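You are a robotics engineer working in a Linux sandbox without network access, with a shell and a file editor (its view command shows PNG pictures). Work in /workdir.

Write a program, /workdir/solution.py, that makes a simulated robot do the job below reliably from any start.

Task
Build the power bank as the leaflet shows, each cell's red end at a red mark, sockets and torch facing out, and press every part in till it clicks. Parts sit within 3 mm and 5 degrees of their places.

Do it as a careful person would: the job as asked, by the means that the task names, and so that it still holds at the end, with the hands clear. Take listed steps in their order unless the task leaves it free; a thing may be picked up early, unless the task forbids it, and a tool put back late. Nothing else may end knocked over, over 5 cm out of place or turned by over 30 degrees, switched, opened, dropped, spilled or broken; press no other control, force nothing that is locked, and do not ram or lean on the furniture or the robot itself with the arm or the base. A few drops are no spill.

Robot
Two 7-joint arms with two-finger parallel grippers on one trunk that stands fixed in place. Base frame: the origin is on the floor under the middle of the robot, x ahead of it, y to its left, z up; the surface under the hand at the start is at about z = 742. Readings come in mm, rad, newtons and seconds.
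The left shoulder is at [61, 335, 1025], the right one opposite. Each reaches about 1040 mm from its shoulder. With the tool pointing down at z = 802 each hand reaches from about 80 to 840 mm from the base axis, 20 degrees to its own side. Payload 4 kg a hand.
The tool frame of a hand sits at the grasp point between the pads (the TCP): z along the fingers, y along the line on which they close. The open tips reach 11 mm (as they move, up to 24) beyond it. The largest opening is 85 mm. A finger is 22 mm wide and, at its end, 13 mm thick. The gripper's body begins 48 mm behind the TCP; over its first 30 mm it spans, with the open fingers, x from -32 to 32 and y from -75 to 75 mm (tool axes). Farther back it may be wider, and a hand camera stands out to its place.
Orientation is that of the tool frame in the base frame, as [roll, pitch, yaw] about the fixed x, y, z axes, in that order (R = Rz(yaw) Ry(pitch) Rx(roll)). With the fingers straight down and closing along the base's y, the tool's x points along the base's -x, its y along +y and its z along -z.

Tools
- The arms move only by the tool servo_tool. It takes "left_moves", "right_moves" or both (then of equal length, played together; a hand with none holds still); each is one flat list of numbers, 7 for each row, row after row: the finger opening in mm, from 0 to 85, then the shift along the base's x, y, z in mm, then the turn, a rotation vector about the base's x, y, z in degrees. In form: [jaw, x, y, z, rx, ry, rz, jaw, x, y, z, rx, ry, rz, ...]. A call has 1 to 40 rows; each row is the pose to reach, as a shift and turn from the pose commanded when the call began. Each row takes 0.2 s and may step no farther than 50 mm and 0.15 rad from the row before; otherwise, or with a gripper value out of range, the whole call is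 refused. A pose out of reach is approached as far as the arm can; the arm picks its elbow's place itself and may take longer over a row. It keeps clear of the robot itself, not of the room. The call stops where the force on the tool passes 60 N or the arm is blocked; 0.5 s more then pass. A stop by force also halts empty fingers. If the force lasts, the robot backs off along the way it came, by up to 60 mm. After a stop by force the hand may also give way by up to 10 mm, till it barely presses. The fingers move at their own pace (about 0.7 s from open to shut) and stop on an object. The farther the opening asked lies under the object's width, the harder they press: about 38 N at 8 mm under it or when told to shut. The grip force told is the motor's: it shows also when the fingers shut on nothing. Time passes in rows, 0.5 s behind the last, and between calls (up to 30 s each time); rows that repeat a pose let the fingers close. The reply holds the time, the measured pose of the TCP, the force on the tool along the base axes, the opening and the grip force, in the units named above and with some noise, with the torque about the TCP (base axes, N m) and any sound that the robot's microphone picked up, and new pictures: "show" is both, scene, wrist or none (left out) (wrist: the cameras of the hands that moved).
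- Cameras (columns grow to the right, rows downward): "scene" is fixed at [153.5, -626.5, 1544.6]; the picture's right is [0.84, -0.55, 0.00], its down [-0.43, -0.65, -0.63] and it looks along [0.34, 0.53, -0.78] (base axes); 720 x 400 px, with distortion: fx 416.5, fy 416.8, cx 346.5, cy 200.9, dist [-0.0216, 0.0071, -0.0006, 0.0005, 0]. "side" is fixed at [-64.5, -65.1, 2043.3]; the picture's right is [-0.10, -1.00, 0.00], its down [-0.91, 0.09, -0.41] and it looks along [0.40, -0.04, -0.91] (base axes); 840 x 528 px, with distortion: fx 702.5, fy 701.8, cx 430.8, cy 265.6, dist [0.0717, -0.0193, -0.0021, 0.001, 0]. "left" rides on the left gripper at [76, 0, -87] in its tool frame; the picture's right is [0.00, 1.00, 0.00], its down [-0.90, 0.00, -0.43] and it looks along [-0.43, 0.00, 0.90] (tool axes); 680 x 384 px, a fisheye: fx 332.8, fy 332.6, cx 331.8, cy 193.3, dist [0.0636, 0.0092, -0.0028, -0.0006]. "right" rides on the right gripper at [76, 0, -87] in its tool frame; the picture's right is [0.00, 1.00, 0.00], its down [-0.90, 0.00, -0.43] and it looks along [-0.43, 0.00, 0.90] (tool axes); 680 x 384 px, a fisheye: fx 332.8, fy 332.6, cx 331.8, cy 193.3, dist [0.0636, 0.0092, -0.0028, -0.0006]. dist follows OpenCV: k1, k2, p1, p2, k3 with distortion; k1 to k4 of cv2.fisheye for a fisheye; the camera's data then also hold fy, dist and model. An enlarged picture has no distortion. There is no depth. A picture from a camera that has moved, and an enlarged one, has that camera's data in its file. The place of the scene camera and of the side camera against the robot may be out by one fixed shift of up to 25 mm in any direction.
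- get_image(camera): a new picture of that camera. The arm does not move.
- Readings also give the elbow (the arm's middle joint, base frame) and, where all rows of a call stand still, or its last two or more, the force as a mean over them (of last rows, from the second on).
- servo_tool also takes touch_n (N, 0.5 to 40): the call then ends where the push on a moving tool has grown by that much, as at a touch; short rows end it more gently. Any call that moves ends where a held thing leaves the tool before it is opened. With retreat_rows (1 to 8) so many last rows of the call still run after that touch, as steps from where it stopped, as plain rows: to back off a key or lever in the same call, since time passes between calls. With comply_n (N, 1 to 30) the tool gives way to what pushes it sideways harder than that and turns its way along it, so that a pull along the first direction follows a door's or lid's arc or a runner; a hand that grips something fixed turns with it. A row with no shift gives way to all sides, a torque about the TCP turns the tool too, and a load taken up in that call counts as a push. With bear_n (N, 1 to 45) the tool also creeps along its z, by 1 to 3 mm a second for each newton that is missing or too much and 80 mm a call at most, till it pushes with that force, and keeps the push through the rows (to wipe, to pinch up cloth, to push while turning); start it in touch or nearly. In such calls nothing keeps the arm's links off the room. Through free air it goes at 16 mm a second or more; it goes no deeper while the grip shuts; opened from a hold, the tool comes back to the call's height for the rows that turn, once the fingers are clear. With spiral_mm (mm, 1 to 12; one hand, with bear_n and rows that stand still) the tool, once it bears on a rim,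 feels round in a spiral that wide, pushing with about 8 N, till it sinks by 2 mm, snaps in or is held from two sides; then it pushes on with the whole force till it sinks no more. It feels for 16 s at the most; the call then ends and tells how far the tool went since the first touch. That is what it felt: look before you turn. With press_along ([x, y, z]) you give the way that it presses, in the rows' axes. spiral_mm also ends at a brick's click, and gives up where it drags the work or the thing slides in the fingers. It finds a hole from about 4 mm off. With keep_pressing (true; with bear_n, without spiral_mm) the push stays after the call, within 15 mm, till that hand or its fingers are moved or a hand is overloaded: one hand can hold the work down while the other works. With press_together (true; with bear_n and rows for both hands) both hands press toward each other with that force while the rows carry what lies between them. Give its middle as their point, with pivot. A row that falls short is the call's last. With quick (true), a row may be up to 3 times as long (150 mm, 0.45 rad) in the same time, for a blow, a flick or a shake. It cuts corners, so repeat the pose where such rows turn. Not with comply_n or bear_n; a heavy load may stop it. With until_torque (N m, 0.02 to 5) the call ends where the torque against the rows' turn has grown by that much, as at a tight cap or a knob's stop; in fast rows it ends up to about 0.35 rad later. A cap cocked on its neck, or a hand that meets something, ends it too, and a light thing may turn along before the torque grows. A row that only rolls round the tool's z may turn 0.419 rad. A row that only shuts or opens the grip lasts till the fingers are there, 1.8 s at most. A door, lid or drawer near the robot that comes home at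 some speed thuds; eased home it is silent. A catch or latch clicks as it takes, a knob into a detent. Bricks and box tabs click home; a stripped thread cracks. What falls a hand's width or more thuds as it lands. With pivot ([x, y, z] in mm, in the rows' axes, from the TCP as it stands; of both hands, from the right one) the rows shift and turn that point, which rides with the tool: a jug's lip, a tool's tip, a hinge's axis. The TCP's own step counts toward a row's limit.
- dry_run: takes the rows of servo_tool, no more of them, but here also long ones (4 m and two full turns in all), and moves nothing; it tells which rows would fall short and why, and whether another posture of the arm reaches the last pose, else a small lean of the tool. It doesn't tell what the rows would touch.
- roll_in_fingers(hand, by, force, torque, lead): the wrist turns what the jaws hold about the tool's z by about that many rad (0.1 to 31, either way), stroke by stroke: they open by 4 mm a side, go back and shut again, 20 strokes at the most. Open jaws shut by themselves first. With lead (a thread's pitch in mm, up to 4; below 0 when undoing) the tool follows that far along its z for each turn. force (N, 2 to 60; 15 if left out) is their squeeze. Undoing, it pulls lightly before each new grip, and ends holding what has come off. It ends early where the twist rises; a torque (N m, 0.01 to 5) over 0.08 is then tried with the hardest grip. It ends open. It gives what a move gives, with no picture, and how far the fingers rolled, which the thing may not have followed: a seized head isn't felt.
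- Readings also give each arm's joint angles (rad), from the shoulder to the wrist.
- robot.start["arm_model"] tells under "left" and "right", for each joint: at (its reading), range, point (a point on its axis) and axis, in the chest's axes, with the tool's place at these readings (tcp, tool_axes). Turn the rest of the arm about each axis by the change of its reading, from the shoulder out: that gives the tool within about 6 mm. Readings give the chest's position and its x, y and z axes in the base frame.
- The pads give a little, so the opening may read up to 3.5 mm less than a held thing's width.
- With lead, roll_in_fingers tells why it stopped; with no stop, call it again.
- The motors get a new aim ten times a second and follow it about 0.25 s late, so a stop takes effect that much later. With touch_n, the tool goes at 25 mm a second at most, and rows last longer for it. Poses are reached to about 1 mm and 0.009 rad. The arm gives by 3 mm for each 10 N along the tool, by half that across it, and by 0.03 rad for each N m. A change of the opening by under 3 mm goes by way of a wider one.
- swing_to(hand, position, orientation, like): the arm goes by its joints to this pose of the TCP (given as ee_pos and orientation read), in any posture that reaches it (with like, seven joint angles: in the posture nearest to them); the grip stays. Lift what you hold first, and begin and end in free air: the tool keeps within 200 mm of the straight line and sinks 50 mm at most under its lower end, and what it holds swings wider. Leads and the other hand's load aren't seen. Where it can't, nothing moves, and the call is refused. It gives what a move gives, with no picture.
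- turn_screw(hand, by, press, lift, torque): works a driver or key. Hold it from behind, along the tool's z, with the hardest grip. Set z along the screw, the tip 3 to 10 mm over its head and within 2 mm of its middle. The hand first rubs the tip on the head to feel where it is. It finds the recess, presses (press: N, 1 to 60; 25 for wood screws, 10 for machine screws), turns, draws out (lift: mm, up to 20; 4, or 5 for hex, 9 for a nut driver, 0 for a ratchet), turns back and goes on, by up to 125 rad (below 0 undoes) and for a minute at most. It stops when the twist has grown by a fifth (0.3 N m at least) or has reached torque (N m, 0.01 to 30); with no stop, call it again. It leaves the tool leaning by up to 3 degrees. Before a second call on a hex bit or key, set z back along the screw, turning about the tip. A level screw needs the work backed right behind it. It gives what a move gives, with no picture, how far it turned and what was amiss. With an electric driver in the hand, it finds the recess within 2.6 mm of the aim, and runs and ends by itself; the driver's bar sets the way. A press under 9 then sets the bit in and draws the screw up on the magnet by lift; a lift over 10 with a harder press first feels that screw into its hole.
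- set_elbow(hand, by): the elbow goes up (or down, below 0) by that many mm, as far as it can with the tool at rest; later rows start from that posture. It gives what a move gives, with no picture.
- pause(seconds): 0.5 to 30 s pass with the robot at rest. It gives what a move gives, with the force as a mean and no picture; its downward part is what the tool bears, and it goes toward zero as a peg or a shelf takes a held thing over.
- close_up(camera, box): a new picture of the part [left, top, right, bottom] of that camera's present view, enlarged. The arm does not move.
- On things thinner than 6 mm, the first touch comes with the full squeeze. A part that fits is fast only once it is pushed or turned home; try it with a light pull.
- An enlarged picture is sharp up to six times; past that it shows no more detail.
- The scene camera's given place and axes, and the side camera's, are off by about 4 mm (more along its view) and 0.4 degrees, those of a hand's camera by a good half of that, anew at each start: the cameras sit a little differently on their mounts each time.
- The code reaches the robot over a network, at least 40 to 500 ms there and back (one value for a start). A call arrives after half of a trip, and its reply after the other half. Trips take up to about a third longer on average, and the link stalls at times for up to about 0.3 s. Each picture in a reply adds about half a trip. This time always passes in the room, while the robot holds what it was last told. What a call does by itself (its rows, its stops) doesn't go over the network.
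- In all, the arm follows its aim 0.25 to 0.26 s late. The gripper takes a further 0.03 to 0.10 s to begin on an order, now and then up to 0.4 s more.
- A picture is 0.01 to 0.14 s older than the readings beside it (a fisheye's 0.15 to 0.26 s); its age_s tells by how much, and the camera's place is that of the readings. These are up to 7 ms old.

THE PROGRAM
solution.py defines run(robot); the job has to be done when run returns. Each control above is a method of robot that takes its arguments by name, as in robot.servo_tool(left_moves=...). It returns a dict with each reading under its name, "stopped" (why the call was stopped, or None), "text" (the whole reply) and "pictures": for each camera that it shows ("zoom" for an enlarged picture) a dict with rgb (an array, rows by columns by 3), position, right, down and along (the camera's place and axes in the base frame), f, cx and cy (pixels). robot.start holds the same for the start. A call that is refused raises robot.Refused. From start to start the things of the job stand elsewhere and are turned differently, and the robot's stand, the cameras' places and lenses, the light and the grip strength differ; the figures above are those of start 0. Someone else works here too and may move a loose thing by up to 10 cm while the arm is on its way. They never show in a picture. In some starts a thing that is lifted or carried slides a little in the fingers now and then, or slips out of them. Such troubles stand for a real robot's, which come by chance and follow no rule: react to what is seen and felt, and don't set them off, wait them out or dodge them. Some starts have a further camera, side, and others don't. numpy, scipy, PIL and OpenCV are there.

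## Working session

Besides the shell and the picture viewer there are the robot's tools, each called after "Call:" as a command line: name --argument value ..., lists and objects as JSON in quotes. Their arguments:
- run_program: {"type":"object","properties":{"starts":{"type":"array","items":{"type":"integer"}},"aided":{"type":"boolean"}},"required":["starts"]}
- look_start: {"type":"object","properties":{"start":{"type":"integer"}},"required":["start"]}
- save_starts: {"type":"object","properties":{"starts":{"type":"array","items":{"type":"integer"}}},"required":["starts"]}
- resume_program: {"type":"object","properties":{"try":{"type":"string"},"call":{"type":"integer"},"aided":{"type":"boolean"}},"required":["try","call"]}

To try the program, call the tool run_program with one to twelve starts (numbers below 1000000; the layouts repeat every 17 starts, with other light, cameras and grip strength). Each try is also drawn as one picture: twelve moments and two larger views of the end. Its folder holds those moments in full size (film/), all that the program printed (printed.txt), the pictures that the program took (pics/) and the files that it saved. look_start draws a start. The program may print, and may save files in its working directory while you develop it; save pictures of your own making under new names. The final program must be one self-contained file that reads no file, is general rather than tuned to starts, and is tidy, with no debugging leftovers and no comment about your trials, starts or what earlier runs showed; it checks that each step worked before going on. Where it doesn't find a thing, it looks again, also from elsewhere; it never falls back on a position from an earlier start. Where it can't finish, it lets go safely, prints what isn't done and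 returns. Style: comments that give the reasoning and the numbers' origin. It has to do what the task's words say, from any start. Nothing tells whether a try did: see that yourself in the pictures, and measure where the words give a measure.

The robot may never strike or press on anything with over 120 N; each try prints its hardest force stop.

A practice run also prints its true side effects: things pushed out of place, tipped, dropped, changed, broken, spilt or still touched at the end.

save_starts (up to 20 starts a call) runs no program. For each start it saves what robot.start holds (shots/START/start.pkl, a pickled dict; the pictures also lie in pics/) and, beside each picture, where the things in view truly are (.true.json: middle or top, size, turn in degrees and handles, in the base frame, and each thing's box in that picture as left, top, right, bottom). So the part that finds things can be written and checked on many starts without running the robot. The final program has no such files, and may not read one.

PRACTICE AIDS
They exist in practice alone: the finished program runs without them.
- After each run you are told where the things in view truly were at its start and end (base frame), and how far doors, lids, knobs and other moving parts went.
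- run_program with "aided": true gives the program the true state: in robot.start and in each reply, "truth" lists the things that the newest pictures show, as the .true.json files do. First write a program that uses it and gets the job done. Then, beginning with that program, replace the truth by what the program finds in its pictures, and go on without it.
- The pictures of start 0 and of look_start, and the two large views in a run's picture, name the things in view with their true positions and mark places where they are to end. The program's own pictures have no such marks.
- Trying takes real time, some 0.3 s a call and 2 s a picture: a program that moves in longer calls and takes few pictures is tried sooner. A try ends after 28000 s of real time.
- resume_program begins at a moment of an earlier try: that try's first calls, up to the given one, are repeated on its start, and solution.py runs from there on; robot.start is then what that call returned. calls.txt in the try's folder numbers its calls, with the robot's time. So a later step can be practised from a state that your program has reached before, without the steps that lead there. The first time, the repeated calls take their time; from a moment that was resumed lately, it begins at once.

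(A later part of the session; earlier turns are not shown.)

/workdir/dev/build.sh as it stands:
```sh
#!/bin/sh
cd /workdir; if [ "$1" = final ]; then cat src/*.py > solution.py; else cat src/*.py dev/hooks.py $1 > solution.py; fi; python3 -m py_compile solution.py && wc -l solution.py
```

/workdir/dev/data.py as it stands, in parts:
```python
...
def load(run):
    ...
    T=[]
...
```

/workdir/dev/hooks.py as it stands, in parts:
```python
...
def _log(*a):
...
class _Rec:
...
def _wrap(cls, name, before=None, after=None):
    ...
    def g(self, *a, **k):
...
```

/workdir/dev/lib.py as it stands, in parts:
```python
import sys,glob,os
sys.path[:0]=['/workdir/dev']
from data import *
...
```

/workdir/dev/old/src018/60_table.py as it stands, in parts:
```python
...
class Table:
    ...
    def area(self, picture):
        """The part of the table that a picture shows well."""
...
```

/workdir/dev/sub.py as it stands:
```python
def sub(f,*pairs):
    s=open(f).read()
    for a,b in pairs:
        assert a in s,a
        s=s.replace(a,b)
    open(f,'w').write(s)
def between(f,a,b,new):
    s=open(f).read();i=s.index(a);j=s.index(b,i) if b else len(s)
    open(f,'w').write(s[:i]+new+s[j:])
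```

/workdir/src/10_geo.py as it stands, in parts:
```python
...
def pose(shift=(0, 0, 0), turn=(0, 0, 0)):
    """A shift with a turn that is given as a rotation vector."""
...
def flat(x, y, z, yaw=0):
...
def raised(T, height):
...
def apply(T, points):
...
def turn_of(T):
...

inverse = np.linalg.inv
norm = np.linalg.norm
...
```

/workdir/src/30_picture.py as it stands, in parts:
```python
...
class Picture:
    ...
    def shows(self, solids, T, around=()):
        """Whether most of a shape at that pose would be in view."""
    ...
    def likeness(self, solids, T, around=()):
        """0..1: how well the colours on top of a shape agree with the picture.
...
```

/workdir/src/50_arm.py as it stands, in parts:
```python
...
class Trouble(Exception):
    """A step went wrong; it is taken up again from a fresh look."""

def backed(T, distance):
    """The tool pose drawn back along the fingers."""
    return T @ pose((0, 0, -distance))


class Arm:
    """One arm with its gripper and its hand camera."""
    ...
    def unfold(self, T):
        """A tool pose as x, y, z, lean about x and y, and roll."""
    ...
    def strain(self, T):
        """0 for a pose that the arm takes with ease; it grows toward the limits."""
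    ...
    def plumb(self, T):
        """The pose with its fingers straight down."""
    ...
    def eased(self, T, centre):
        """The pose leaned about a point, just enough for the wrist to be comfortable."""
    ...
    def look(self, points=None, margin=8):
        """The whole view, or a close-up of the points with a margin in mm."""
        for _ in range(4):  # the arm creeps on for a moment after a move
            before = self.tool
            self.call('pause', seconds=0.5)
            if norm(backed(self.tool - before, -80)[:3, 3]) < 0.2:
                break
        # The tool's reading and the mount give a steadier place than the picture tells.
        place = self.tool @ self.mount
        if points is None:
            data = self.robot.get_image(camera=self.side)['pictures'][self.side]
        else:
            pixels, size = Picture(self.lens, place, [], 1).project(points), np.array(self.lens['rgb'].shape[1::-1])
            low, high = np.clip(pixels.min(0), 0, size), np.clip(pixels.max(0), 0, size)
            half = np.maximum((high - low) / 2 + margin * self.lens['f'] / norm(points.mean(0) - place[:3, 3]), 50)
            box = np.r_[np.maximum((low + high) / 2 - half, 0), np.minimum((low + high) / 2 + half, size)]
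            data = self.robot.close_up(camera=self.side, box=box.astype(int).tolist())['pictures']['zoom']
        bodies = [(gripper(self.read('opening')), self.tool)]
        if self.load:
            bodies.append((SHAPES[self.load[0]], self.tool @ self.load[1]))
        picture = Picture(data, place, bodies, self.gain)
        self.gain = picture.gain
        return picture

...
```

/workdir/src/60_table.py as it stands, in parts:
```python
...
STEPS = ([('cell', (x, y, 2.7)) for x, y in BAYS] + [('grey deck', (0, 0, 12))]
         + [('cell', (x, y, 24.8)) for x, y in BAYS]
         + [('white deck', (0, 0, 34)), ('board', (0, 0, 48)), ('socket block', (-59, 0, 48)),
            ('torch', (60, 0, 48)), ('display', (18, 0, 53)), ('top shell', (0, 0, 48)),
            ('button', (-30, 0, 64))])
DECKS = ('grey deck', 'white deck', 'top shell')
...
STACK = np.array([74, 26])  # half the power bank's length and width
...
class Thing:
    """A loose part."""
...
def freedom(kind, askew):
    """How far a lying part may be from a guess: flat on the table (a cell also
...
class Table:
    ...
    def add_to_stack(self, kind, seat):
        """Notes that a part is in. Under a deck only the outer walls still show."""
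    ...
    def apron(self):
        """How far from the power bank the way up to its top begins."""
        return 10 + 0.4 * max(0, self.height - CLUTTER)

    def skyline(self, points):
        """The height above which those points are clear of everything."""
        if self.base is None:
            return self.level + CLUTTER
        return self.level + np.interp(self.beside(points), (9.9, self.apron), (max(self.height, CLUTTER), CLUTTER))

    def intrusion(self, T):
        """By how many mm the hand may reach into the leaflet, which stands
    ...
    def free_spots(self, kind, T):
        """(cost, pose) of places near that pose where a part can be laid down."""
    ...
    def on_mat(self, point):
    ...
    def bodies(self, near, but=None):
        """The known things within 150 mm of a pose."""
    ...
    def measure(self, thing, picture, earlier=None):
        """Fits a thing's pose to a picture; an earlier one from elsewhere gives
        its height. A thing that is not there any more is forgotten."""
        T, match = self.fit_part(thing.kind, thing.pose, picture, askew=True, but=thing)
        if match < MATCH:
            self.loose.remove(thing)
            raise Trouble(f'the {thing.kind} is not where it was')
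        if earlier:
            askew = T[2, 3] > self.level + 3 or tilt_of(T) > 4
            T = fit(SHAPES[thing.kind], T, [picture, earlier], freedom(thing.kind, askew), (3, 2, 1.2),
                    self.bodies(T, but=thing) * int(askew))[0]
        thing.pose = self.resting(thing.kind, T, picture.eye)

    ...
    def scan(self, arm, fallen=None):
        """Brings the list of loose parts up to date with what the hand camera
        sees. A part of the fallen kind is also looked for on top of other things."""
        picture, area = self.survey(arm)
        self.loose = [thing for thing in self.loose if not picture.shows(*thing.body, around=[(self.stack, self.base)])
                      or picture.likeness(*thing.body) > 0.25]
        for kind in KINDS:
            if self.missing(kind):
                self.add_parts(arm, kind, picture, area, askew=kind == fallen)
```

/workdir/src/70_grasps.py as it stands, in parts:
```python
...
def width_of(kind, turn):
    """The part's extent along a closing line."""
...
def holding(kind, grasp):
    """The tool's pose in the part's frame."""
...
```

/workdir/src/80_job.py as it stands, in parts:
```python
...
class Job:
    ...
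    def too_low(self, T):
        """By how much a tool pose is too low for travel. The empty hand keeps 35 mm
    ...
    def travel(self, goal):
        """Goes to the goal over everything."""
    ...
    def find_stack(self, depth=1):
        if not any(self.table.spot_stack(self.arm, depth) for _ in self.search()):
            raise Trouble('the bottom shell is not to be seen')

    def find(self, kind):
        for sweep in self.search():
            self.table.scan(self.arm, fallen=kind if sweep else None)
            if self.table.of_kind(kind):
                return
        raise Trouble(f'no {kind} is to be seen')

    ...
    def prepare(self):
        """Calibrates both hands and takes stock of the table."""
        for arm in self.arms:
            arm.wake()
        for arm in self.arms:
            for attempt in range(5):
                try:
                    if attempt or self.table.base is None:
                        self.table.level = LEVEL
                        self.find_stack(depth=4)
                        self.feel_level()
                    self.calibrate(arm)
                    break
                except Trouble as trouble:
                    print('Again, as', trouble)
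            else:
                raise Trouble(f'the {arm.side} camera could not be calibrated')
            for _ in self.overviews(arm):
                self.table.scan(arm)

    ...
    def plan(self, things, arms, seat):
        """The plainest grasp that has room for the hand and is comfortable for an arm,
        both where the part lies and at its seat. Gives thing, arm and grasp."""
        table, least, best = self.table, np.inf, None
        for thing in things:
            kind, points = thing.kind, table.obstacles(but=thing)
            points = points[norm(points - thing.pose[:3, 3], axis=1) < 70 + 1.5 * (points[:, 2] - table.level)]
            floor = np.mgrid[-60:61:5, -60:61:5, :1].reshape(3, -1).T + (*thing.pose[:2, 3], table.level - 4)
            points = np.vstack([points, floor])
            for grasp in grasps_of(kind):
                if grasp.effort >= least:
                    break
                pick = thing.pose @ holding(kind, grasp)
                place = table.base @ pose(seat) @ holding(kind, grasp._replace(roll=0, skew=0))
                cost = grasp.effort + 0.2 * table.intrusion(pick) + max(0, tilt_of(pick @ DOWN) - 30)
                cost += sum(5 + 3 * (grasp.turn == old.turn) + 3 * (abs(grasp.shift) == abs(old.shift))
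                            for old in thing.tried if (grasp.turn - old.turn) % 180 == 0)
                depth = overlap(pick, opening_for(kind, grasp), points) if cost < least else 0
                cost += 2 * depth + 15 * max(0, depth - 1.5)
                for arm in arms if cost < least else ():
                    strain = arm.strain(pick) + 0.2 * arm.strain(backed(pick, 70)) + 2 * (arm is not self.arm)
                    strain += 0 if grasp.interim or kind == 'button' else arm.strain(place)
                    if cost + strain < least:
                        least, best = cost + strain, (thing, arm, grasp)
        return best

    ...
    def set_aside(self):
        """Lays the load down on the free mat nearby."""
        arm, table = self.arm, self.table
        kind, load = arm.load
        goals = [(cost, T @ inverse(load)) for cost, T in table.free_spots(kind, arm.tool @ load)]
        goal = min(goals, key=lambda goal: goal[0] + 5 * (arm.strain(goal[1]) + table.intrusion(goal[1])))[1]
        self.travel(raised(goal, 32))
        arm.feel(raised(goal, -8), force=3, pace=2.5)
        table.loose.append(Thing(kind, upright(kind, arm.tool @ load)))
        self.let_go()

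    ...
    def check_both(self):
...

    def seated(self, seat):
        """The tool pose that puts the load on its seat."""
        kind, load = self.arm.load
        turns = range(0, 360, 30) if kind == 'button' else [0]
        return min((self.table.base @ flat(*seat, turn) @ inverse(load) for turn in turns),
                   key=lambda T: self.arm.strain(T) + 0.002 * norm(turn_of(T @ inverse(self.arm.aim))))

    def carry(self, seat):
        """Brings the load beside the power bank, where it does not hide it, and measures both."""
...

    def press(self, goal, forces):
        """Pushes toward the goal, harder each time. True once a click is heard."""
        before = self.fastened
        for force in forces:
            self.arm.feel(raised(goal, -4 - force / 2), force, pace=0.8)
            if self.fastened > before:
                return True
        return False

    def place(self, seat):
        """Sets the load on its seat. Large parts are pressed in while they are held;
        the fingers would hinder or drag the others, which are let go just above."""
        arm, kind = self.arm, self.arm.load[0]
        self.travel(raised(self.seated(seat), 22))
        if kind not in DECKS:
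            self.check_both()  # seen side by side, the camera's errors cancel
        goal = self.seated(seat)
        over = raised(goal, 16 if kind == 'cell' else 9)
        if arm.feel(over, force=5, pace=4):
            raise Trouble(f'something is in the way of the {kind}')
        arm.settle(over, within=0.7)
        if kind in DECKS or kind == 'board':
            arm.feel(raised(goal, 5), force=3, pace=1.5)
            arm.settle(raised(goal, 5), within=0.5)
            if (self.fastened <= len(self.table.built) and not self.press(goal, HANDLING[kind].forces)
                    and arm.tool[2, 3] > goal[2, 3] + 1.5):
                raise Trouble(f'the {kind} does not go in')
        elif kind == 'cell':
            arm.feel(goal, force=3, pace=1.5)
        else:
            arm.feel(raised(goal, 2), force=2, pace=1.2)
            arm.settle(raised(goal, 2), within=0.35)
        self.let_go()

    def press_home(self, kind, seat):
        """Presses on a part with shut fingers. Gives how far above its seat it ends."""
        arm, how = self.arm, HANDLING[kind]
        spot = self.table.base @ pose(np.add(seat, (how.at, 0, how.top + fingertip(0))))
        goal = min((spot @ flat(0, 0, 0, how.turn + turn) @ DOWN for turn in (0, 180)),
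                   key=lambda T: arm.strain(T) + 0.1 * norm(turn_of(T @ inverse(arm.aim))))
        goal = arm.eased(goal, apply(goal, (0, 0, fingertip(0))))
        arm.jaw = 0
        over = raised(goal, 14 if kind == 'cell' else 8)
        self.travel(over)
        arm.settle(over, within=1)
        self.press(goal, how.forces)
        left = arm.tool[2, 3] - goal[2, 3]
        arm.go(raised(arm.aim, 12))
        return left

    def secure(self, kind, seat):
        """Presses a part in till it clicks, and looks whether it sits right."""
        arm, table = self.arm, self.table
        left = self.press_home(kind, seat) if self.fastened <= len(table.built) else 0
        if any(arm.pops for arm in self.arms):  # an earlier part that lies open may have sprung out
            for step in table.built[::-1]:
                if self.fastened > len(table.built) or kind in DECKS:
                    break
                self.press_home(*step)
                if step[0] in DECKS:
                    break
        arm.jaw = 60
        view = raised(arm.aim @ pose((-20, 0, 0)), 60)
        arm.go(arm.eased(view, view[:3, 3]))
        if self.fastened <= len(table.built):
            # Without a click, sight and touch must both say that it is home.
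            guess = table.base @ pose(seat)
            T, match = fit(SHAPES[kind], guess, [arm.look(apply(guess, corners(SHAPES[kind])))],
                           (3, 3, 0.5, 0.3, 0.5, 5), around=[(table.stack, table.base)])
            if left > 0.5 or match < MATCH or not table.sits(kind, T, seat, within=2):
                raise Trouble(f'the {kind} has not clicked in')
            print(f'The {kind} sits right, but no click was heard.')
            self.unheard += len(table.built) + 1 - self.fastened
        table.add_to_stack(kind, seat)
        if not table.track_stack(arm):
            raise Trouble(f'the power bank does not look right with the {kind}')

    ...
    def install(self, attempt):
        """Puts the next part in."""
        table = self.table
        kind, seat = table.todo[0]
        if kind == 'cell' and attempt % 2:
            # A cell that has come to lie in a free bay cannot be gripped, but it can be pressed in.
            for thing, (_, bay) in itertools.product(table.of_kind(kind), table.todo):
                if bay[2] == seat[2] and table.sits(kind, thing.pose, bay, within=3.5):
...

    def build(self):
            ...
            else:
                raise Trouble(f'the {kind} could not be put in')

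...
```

```bash
cd /workdir && cat > /tmp/e3.py <<'E'
import sys;sys.path[:0]=['/workdir/dev']
from sub import *
sub('src/50_arm.py',("            if norm(backed(self.tool - before, -80)[:3, 3]) < 0.2:","            if norm(apply(self.tool, (0, 0, 80)) - apply(before, (0, 0, 80))) < 0.2:"),
('''def backed(T, distance):''','''class Failure(Exception):
    """The job cannot be finished."""


def backed(T, distance):'''))
sub('src/60_table.py',("return 10 + 0.4 * max(0","return 11 + 0.4 * max(0"),("(9.9, self.apron)","(10, self.apron)"),
('''freedom(thing.kind, askew), (3, 2, 1.2),
                    self.bodies(T, but=thing) * int(askew))[0]''','''freedom(thing.kind, askew),
                    around=self.bodies(T, but=thing) if askew else ())[0]'''),
('''        self.loose = [thing for thing in self.loose if not picture.shows(*thing.body, around=[(self.stack, self.base)])
                      or picture.likeness(*thing.body) > 0.25]
''','''        for thing in list(self.loose):
            if ((area[:2] < thing.pose[:2, 3]).all() and (thing.pose[:2, 3] < area[2:]).all()
                    and picture.shows(*thing.body, around=[(self.stack, self.base)])
                    and picture.likeness(*thing.body) < 0.25):
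                self.loose.remove(thing)
'''))
sub('src/80_job.py',("raise Trouble('the bottom shell is not to be seen')","raise Failure('the bottom shell is not to be seen')"),
("raise Trouble(f'no {kind} is to be seen')","raise Failure(f'no {kind} is to be seen')"),
("raise Trouble(f'the {arm.side} camera could","raise Failure(f'the {arm.side} camera could"),
("raise Trouble(f'the {kind} could not be put in')","raise Failure(f'the {kind} could not be put in')"),
("    except Trouble as trouble:\n        print(f'Stopped, as {trouble}.","    except (Trouble, Failure) as cause:\n        print(f'Stopped, as {cause}."),
("over = raised(goal, 14 if kind == 'cell' else 8)","over = raised(goal, 14)"),
('''        if any(arm.pops for arm in self.arms):  # an earlier part that lies open may have sprung out
            for step in table.built[::-1]:
                if self.fastened > len(table.built) or kind in DECKS:
                    break
                self.press_home(*step)
                if step[0] in DECKS:
                    break
''','''        if kind not in DECKS:
            self.mend(len(table.built) + 1)
'''),
('''    def secure(self, kind, seat):''','''    def mend(self, count):
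        """If a part was heard to spring out, presses those that lie open again, till that many are fast."""
        for kind, seat in self.table.built[::-1]:
            if self.fastened >= count or not any(arm.pops for arm in self.arms):
                break
            self.press_home(kind, seat)
            if kind in DECKS:
                break

    def secure(self, kind, seat):'''),
('''        kind, seat = table.todo[0]
        if kind == 'cell' and''','''        kind, seat = table.todo[0]
        self.mend(len(table.built))
        if kind == 'cell' and'''))
E
python3 /tmp/e3.py
cat > dev/drops.py <<'E'


# forced drops, to practise the recovery
import zlib as _z
_D = dict(armed=False, n=0)
def _arm_drop(s, seat, chance):
    _D['armed'] = _D['on'] and _D['rng'].random() < chance * (2 if s.arm.load[0] not in ('cell',) + DECKS else 1)
_wrap(Job, 'carry', lambda s, seat: _arm_drop(s, seat, .14))
_wrap(Job, 'place', lambda s, seat: _arm_drop(s, seat, .08))
_call = Arm.call
def _dcall(s, control, **k):
    if 'rng' not in _D:
        seed = _z.crc32(s.robot.start['pictures']['scene']['rgb'].tobytes()) % 9973; _D['rng'] = np.random.default_rng(seed); _D['on'] = _D['rng'].random() < DROP_SHARE; _log('drops', _D['on'])
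    key = f'{s.side}_moves'
    if control == 'servo_tool' and _D['armed'] and s.load and len(k[key]) > 7 * 8:
        _D['armed'] = False; rows = np.reshape(k[key], (-1, 7)); i = _D['rng'].integers(3, len(rows) - 2)
        rows = np.vstack([rows, rows[-1:], rows[-1:], rows[-1:], rows[-1:]])[:min(i + 7, 40)]; rows[i:i + 2, 0] = min(s.width + 14, 85)
        _log('DROP', s.load[0], 'row', i, 'at', (s.aim[:3, 3] + rows[min(i + 1, len(rows) - 1), 1:4]).round()); k[key] = rows.ravel().tolist()
        _call(s, control, **k); _call(s, control, **{key: [0.] * 14}); s.reply['stopped'] = 'dropped'; return
    _call(s, control, **k)
Arm.call = _dcall
DROP_SHARE = 0.5
E
dev/build.sh dev/drops.py && python3 - <<'E'
import sys;sys.path[:0]=['/workdir/dev']
from lib import *
import time,types
start=pickle.load(open('/workdir/shots/0/start.pkl','rb'))
job=Job(types.SimpleNamespace(start=start));t=job.table;t.base=flat(353,-66,742,93);t.back=680;t.mat[:]=(t.x>250)&(t.x<680)&(abs(t.y)<350)
for k,s in STEPS[:11]: t.add_to_stack(k,s)
a=job.arm
def play(poses,**k):
    d=np.array([[norm((q-p)[:3,3]),norm(turn_of(q@inverse(p)))] for p,q in zip([a.aim]+poses,poses)]);print(len(poses),d.max(0),[int(p[2,3]-742) for p in poses]);a.aim=poses[-1];return True
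a.play=play;a.tidy=lambda:0;Arm.tool=property(lambda s:s.aim);Arm.joints=property(lambda s:np.array([0]*6+[s.unfold(s.aim)[5]-180]))
job.check_both=lambda:print('view',a.aim[:3,3],apply(inverse(a.aim),t.base[:3,3]))
for kind,T,seat in(('socket block',flat(504,-275,742,17),(-59,0,48)),('button',flat(300,75,742,0),(-30,0,64)),('top shell',flat(555,-175,742,-23),(0,0,48))):
    t.loose=[Thing(kind,T)];th,arm,g=job.plan(t.loose,job.arms[:1],seat);a.load=None;t0=time.time()
    job.travel(T@holding(kind,g));a.load=(kind,inverse(holding(kind,g)));a.width=width_of(kind,g.turn);a.jaw=0;t.loose=[]
    job.carry(seat);job.travel(raised(job.seated(seat),22));print(round(time.time()-t0,1),[(round(c),p[:2,3]) for c,p in t.free_spots(kind,a.aim@a.load[1])[:1]])
E
```

```text
1596 solution.py
30 [20.65  6.98] [250, 248, 244, 240, 234, 227, 218, 210, 200, 190, 179, 169, 158, 147, 137, 128, 119, 111, 103, 98, 93, 89, 87, 87, 78, 57, 37, 28, 28, 28]
34 [18.83  4.89] [34, 47, 60, 65, 65, 65, 65, 65, 65, 65, 65, 65, 65, 65, 65, 65, 70, 86, 96, 96, 96, 96, 96, 96, 96, 86, 77, 69, 65, 65, 65, 65, 65, 65]
view [279.8  -69.84 807.6 ] [73.3 -0.  65.6]
12 [17.05  0.07] [66, 69, 77, 90, 96, 96, 96, 96, 97, 98, 98, 98]
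0.4 [(119, array([ 422., -184.]))]
47 [21.35  7.13] [108, 118, 118, 117, 117, 117, 117, 117, 117, 117, 117, 117, 117, 117, 117, 117, 117, 117, 117, 117, 117, 117, 117, 117, 117, 117, 117, 117, 112, 101, 91, 91, 90, 89, 88, 88, 87, 87, 87, 87, 87, 78, 56, 35, 26, 26, 26]
25 [17.88  0.27] [32, 45, 58, 63, 63, 63, 63, 63, 63, 68, 82, 91, 94, 94, 94, 94, 88, 76, 66, 63, 63, 63, 63, 63, 63]
view [424.55 -62.25 805.6 ] [71.65  0.   63.6 ]
11 [16.47  0.04] [65, 69, 77, 91, 94, 99, 106, 111, 112, 112, 112]
0.7 [(124, array([438., -88.]))]
18 [32.74  4.24] [115, 118, 117, 117, 117, 107, 102, 97, 93, 90, 87, 87, 78, 56, 34, 25, 25, 25]
59 [13.29  7.31] [31, 44, 57, 62, 62, 62, 62, 62, 62, 62, 62, 62, 62, 62, 62, 62, 62, 62, 62, 62, 62, 62, 62, 62, 62, 62, 62, 62, 62, 62, 62, 70, 76, 79, 83, 93, 93, 93, 93, 93, 93, 93, 93, 92, 79, 67, 62, 62, 62, 62, 62, 62, 62, 62, 62, 62, 62, 62, 62]
view [440.68 -21.35 804.8 ] [40.  89.9 62.8]
13 [16.86  0.04] [63, 65, 69, 81, 93, 93, 93, 93, 93, 95, 95, 95, 95]
0.5 [(175, array([ 438., -184.]))]
```

```bash
cd /workdir && cat > /tmp/e4.py <<'E'
import sys;sys.path[:0]=['/workdir/dev']
from sub import *
between('src/80_job.py',"    def seated(self, seat):","    def press(self",'''    def seatings(self, seat):
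        """The tool poses that put the load on its seat."""
        kind, load = self.arm.load
        turns = range(0, 360, 30) if kind == 'button' else [0]
        return [self.table.base @ flat(*seat, turn) @ inverse(load) for turn in turns]

    def seated(self, seat):
        return min(self.seatings(seat), key=lambda T: self.arm.strain(T) + 0.002 * norm(turn_of(T @ inverse(self.arm.aim))))

    def carry(self, seat):
        """Brings the load beside the power bank, where it does not hide it, and measures both."""
        arm, table = self.arm, self.table
        aside, views = STACK[1] + table.apron + arm.width / 2 + 15, []
        # The camera sees best what lies about 40 mm along the tool's x.
        for goal, offset in itertools.product(self.seatings(seat), ((40, aside, 0), (40, -aside, 0), (aside, 0, 0))):
            view = pose(table.base[:3, 3] - arm.plumb(goal)[:3, :3] @ offset - goal[:3, 3]) @ goal
            view = arm.eased(raised(view, self.too_low(view)), view[:3, 3])
            view = raised(view, self.too_low(view))
            way = view @ inverse(arm.aim)
            views.append((view[2, 3] + arm.strain(view) + arm.strain(goal) + table.intrusion(view) + 0.02 * norm(turn_of(way))
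                          + 0.1 * norm((view - arm.aim)[:3, 3]) + 8 * (not table.on_mat(view[:3, 3])), view))
        self.travel(cheapest(views))
        self.check_both()

''')
sub('src/80_job.py',("""        goal = min(goals, key=lambda goal: goal[0] + 5 * (arm.strain(goal[1]) + table.intrusion(goal[1])))[1]
""","""        goal = cheapest((cost + 5 * (arm.strain(T) + table.intrusion(T)), T) for cost, T in goals)
"""),
("""                cost += sum(5 + 3 *""","""                cost += place[:3, 0] @ (thing.pose - table.base)[:3, 3] > 0  # it would be carried across the stack
                cost += sum(5 + 3 *"""))
sub('src/10_geo.py',("inverse = np.linalg.inv",'''def cheapest(options):
    """Of (cost, option) pairs, the option that costs least."""
    return min(options, key=lambda pair: pair[0])[1]


inverse = np.linalg.inv'''))
E
python3 /tmp/e4.py; dev/build.sh dev/drops.py
```

```text
1605 solution.py
```

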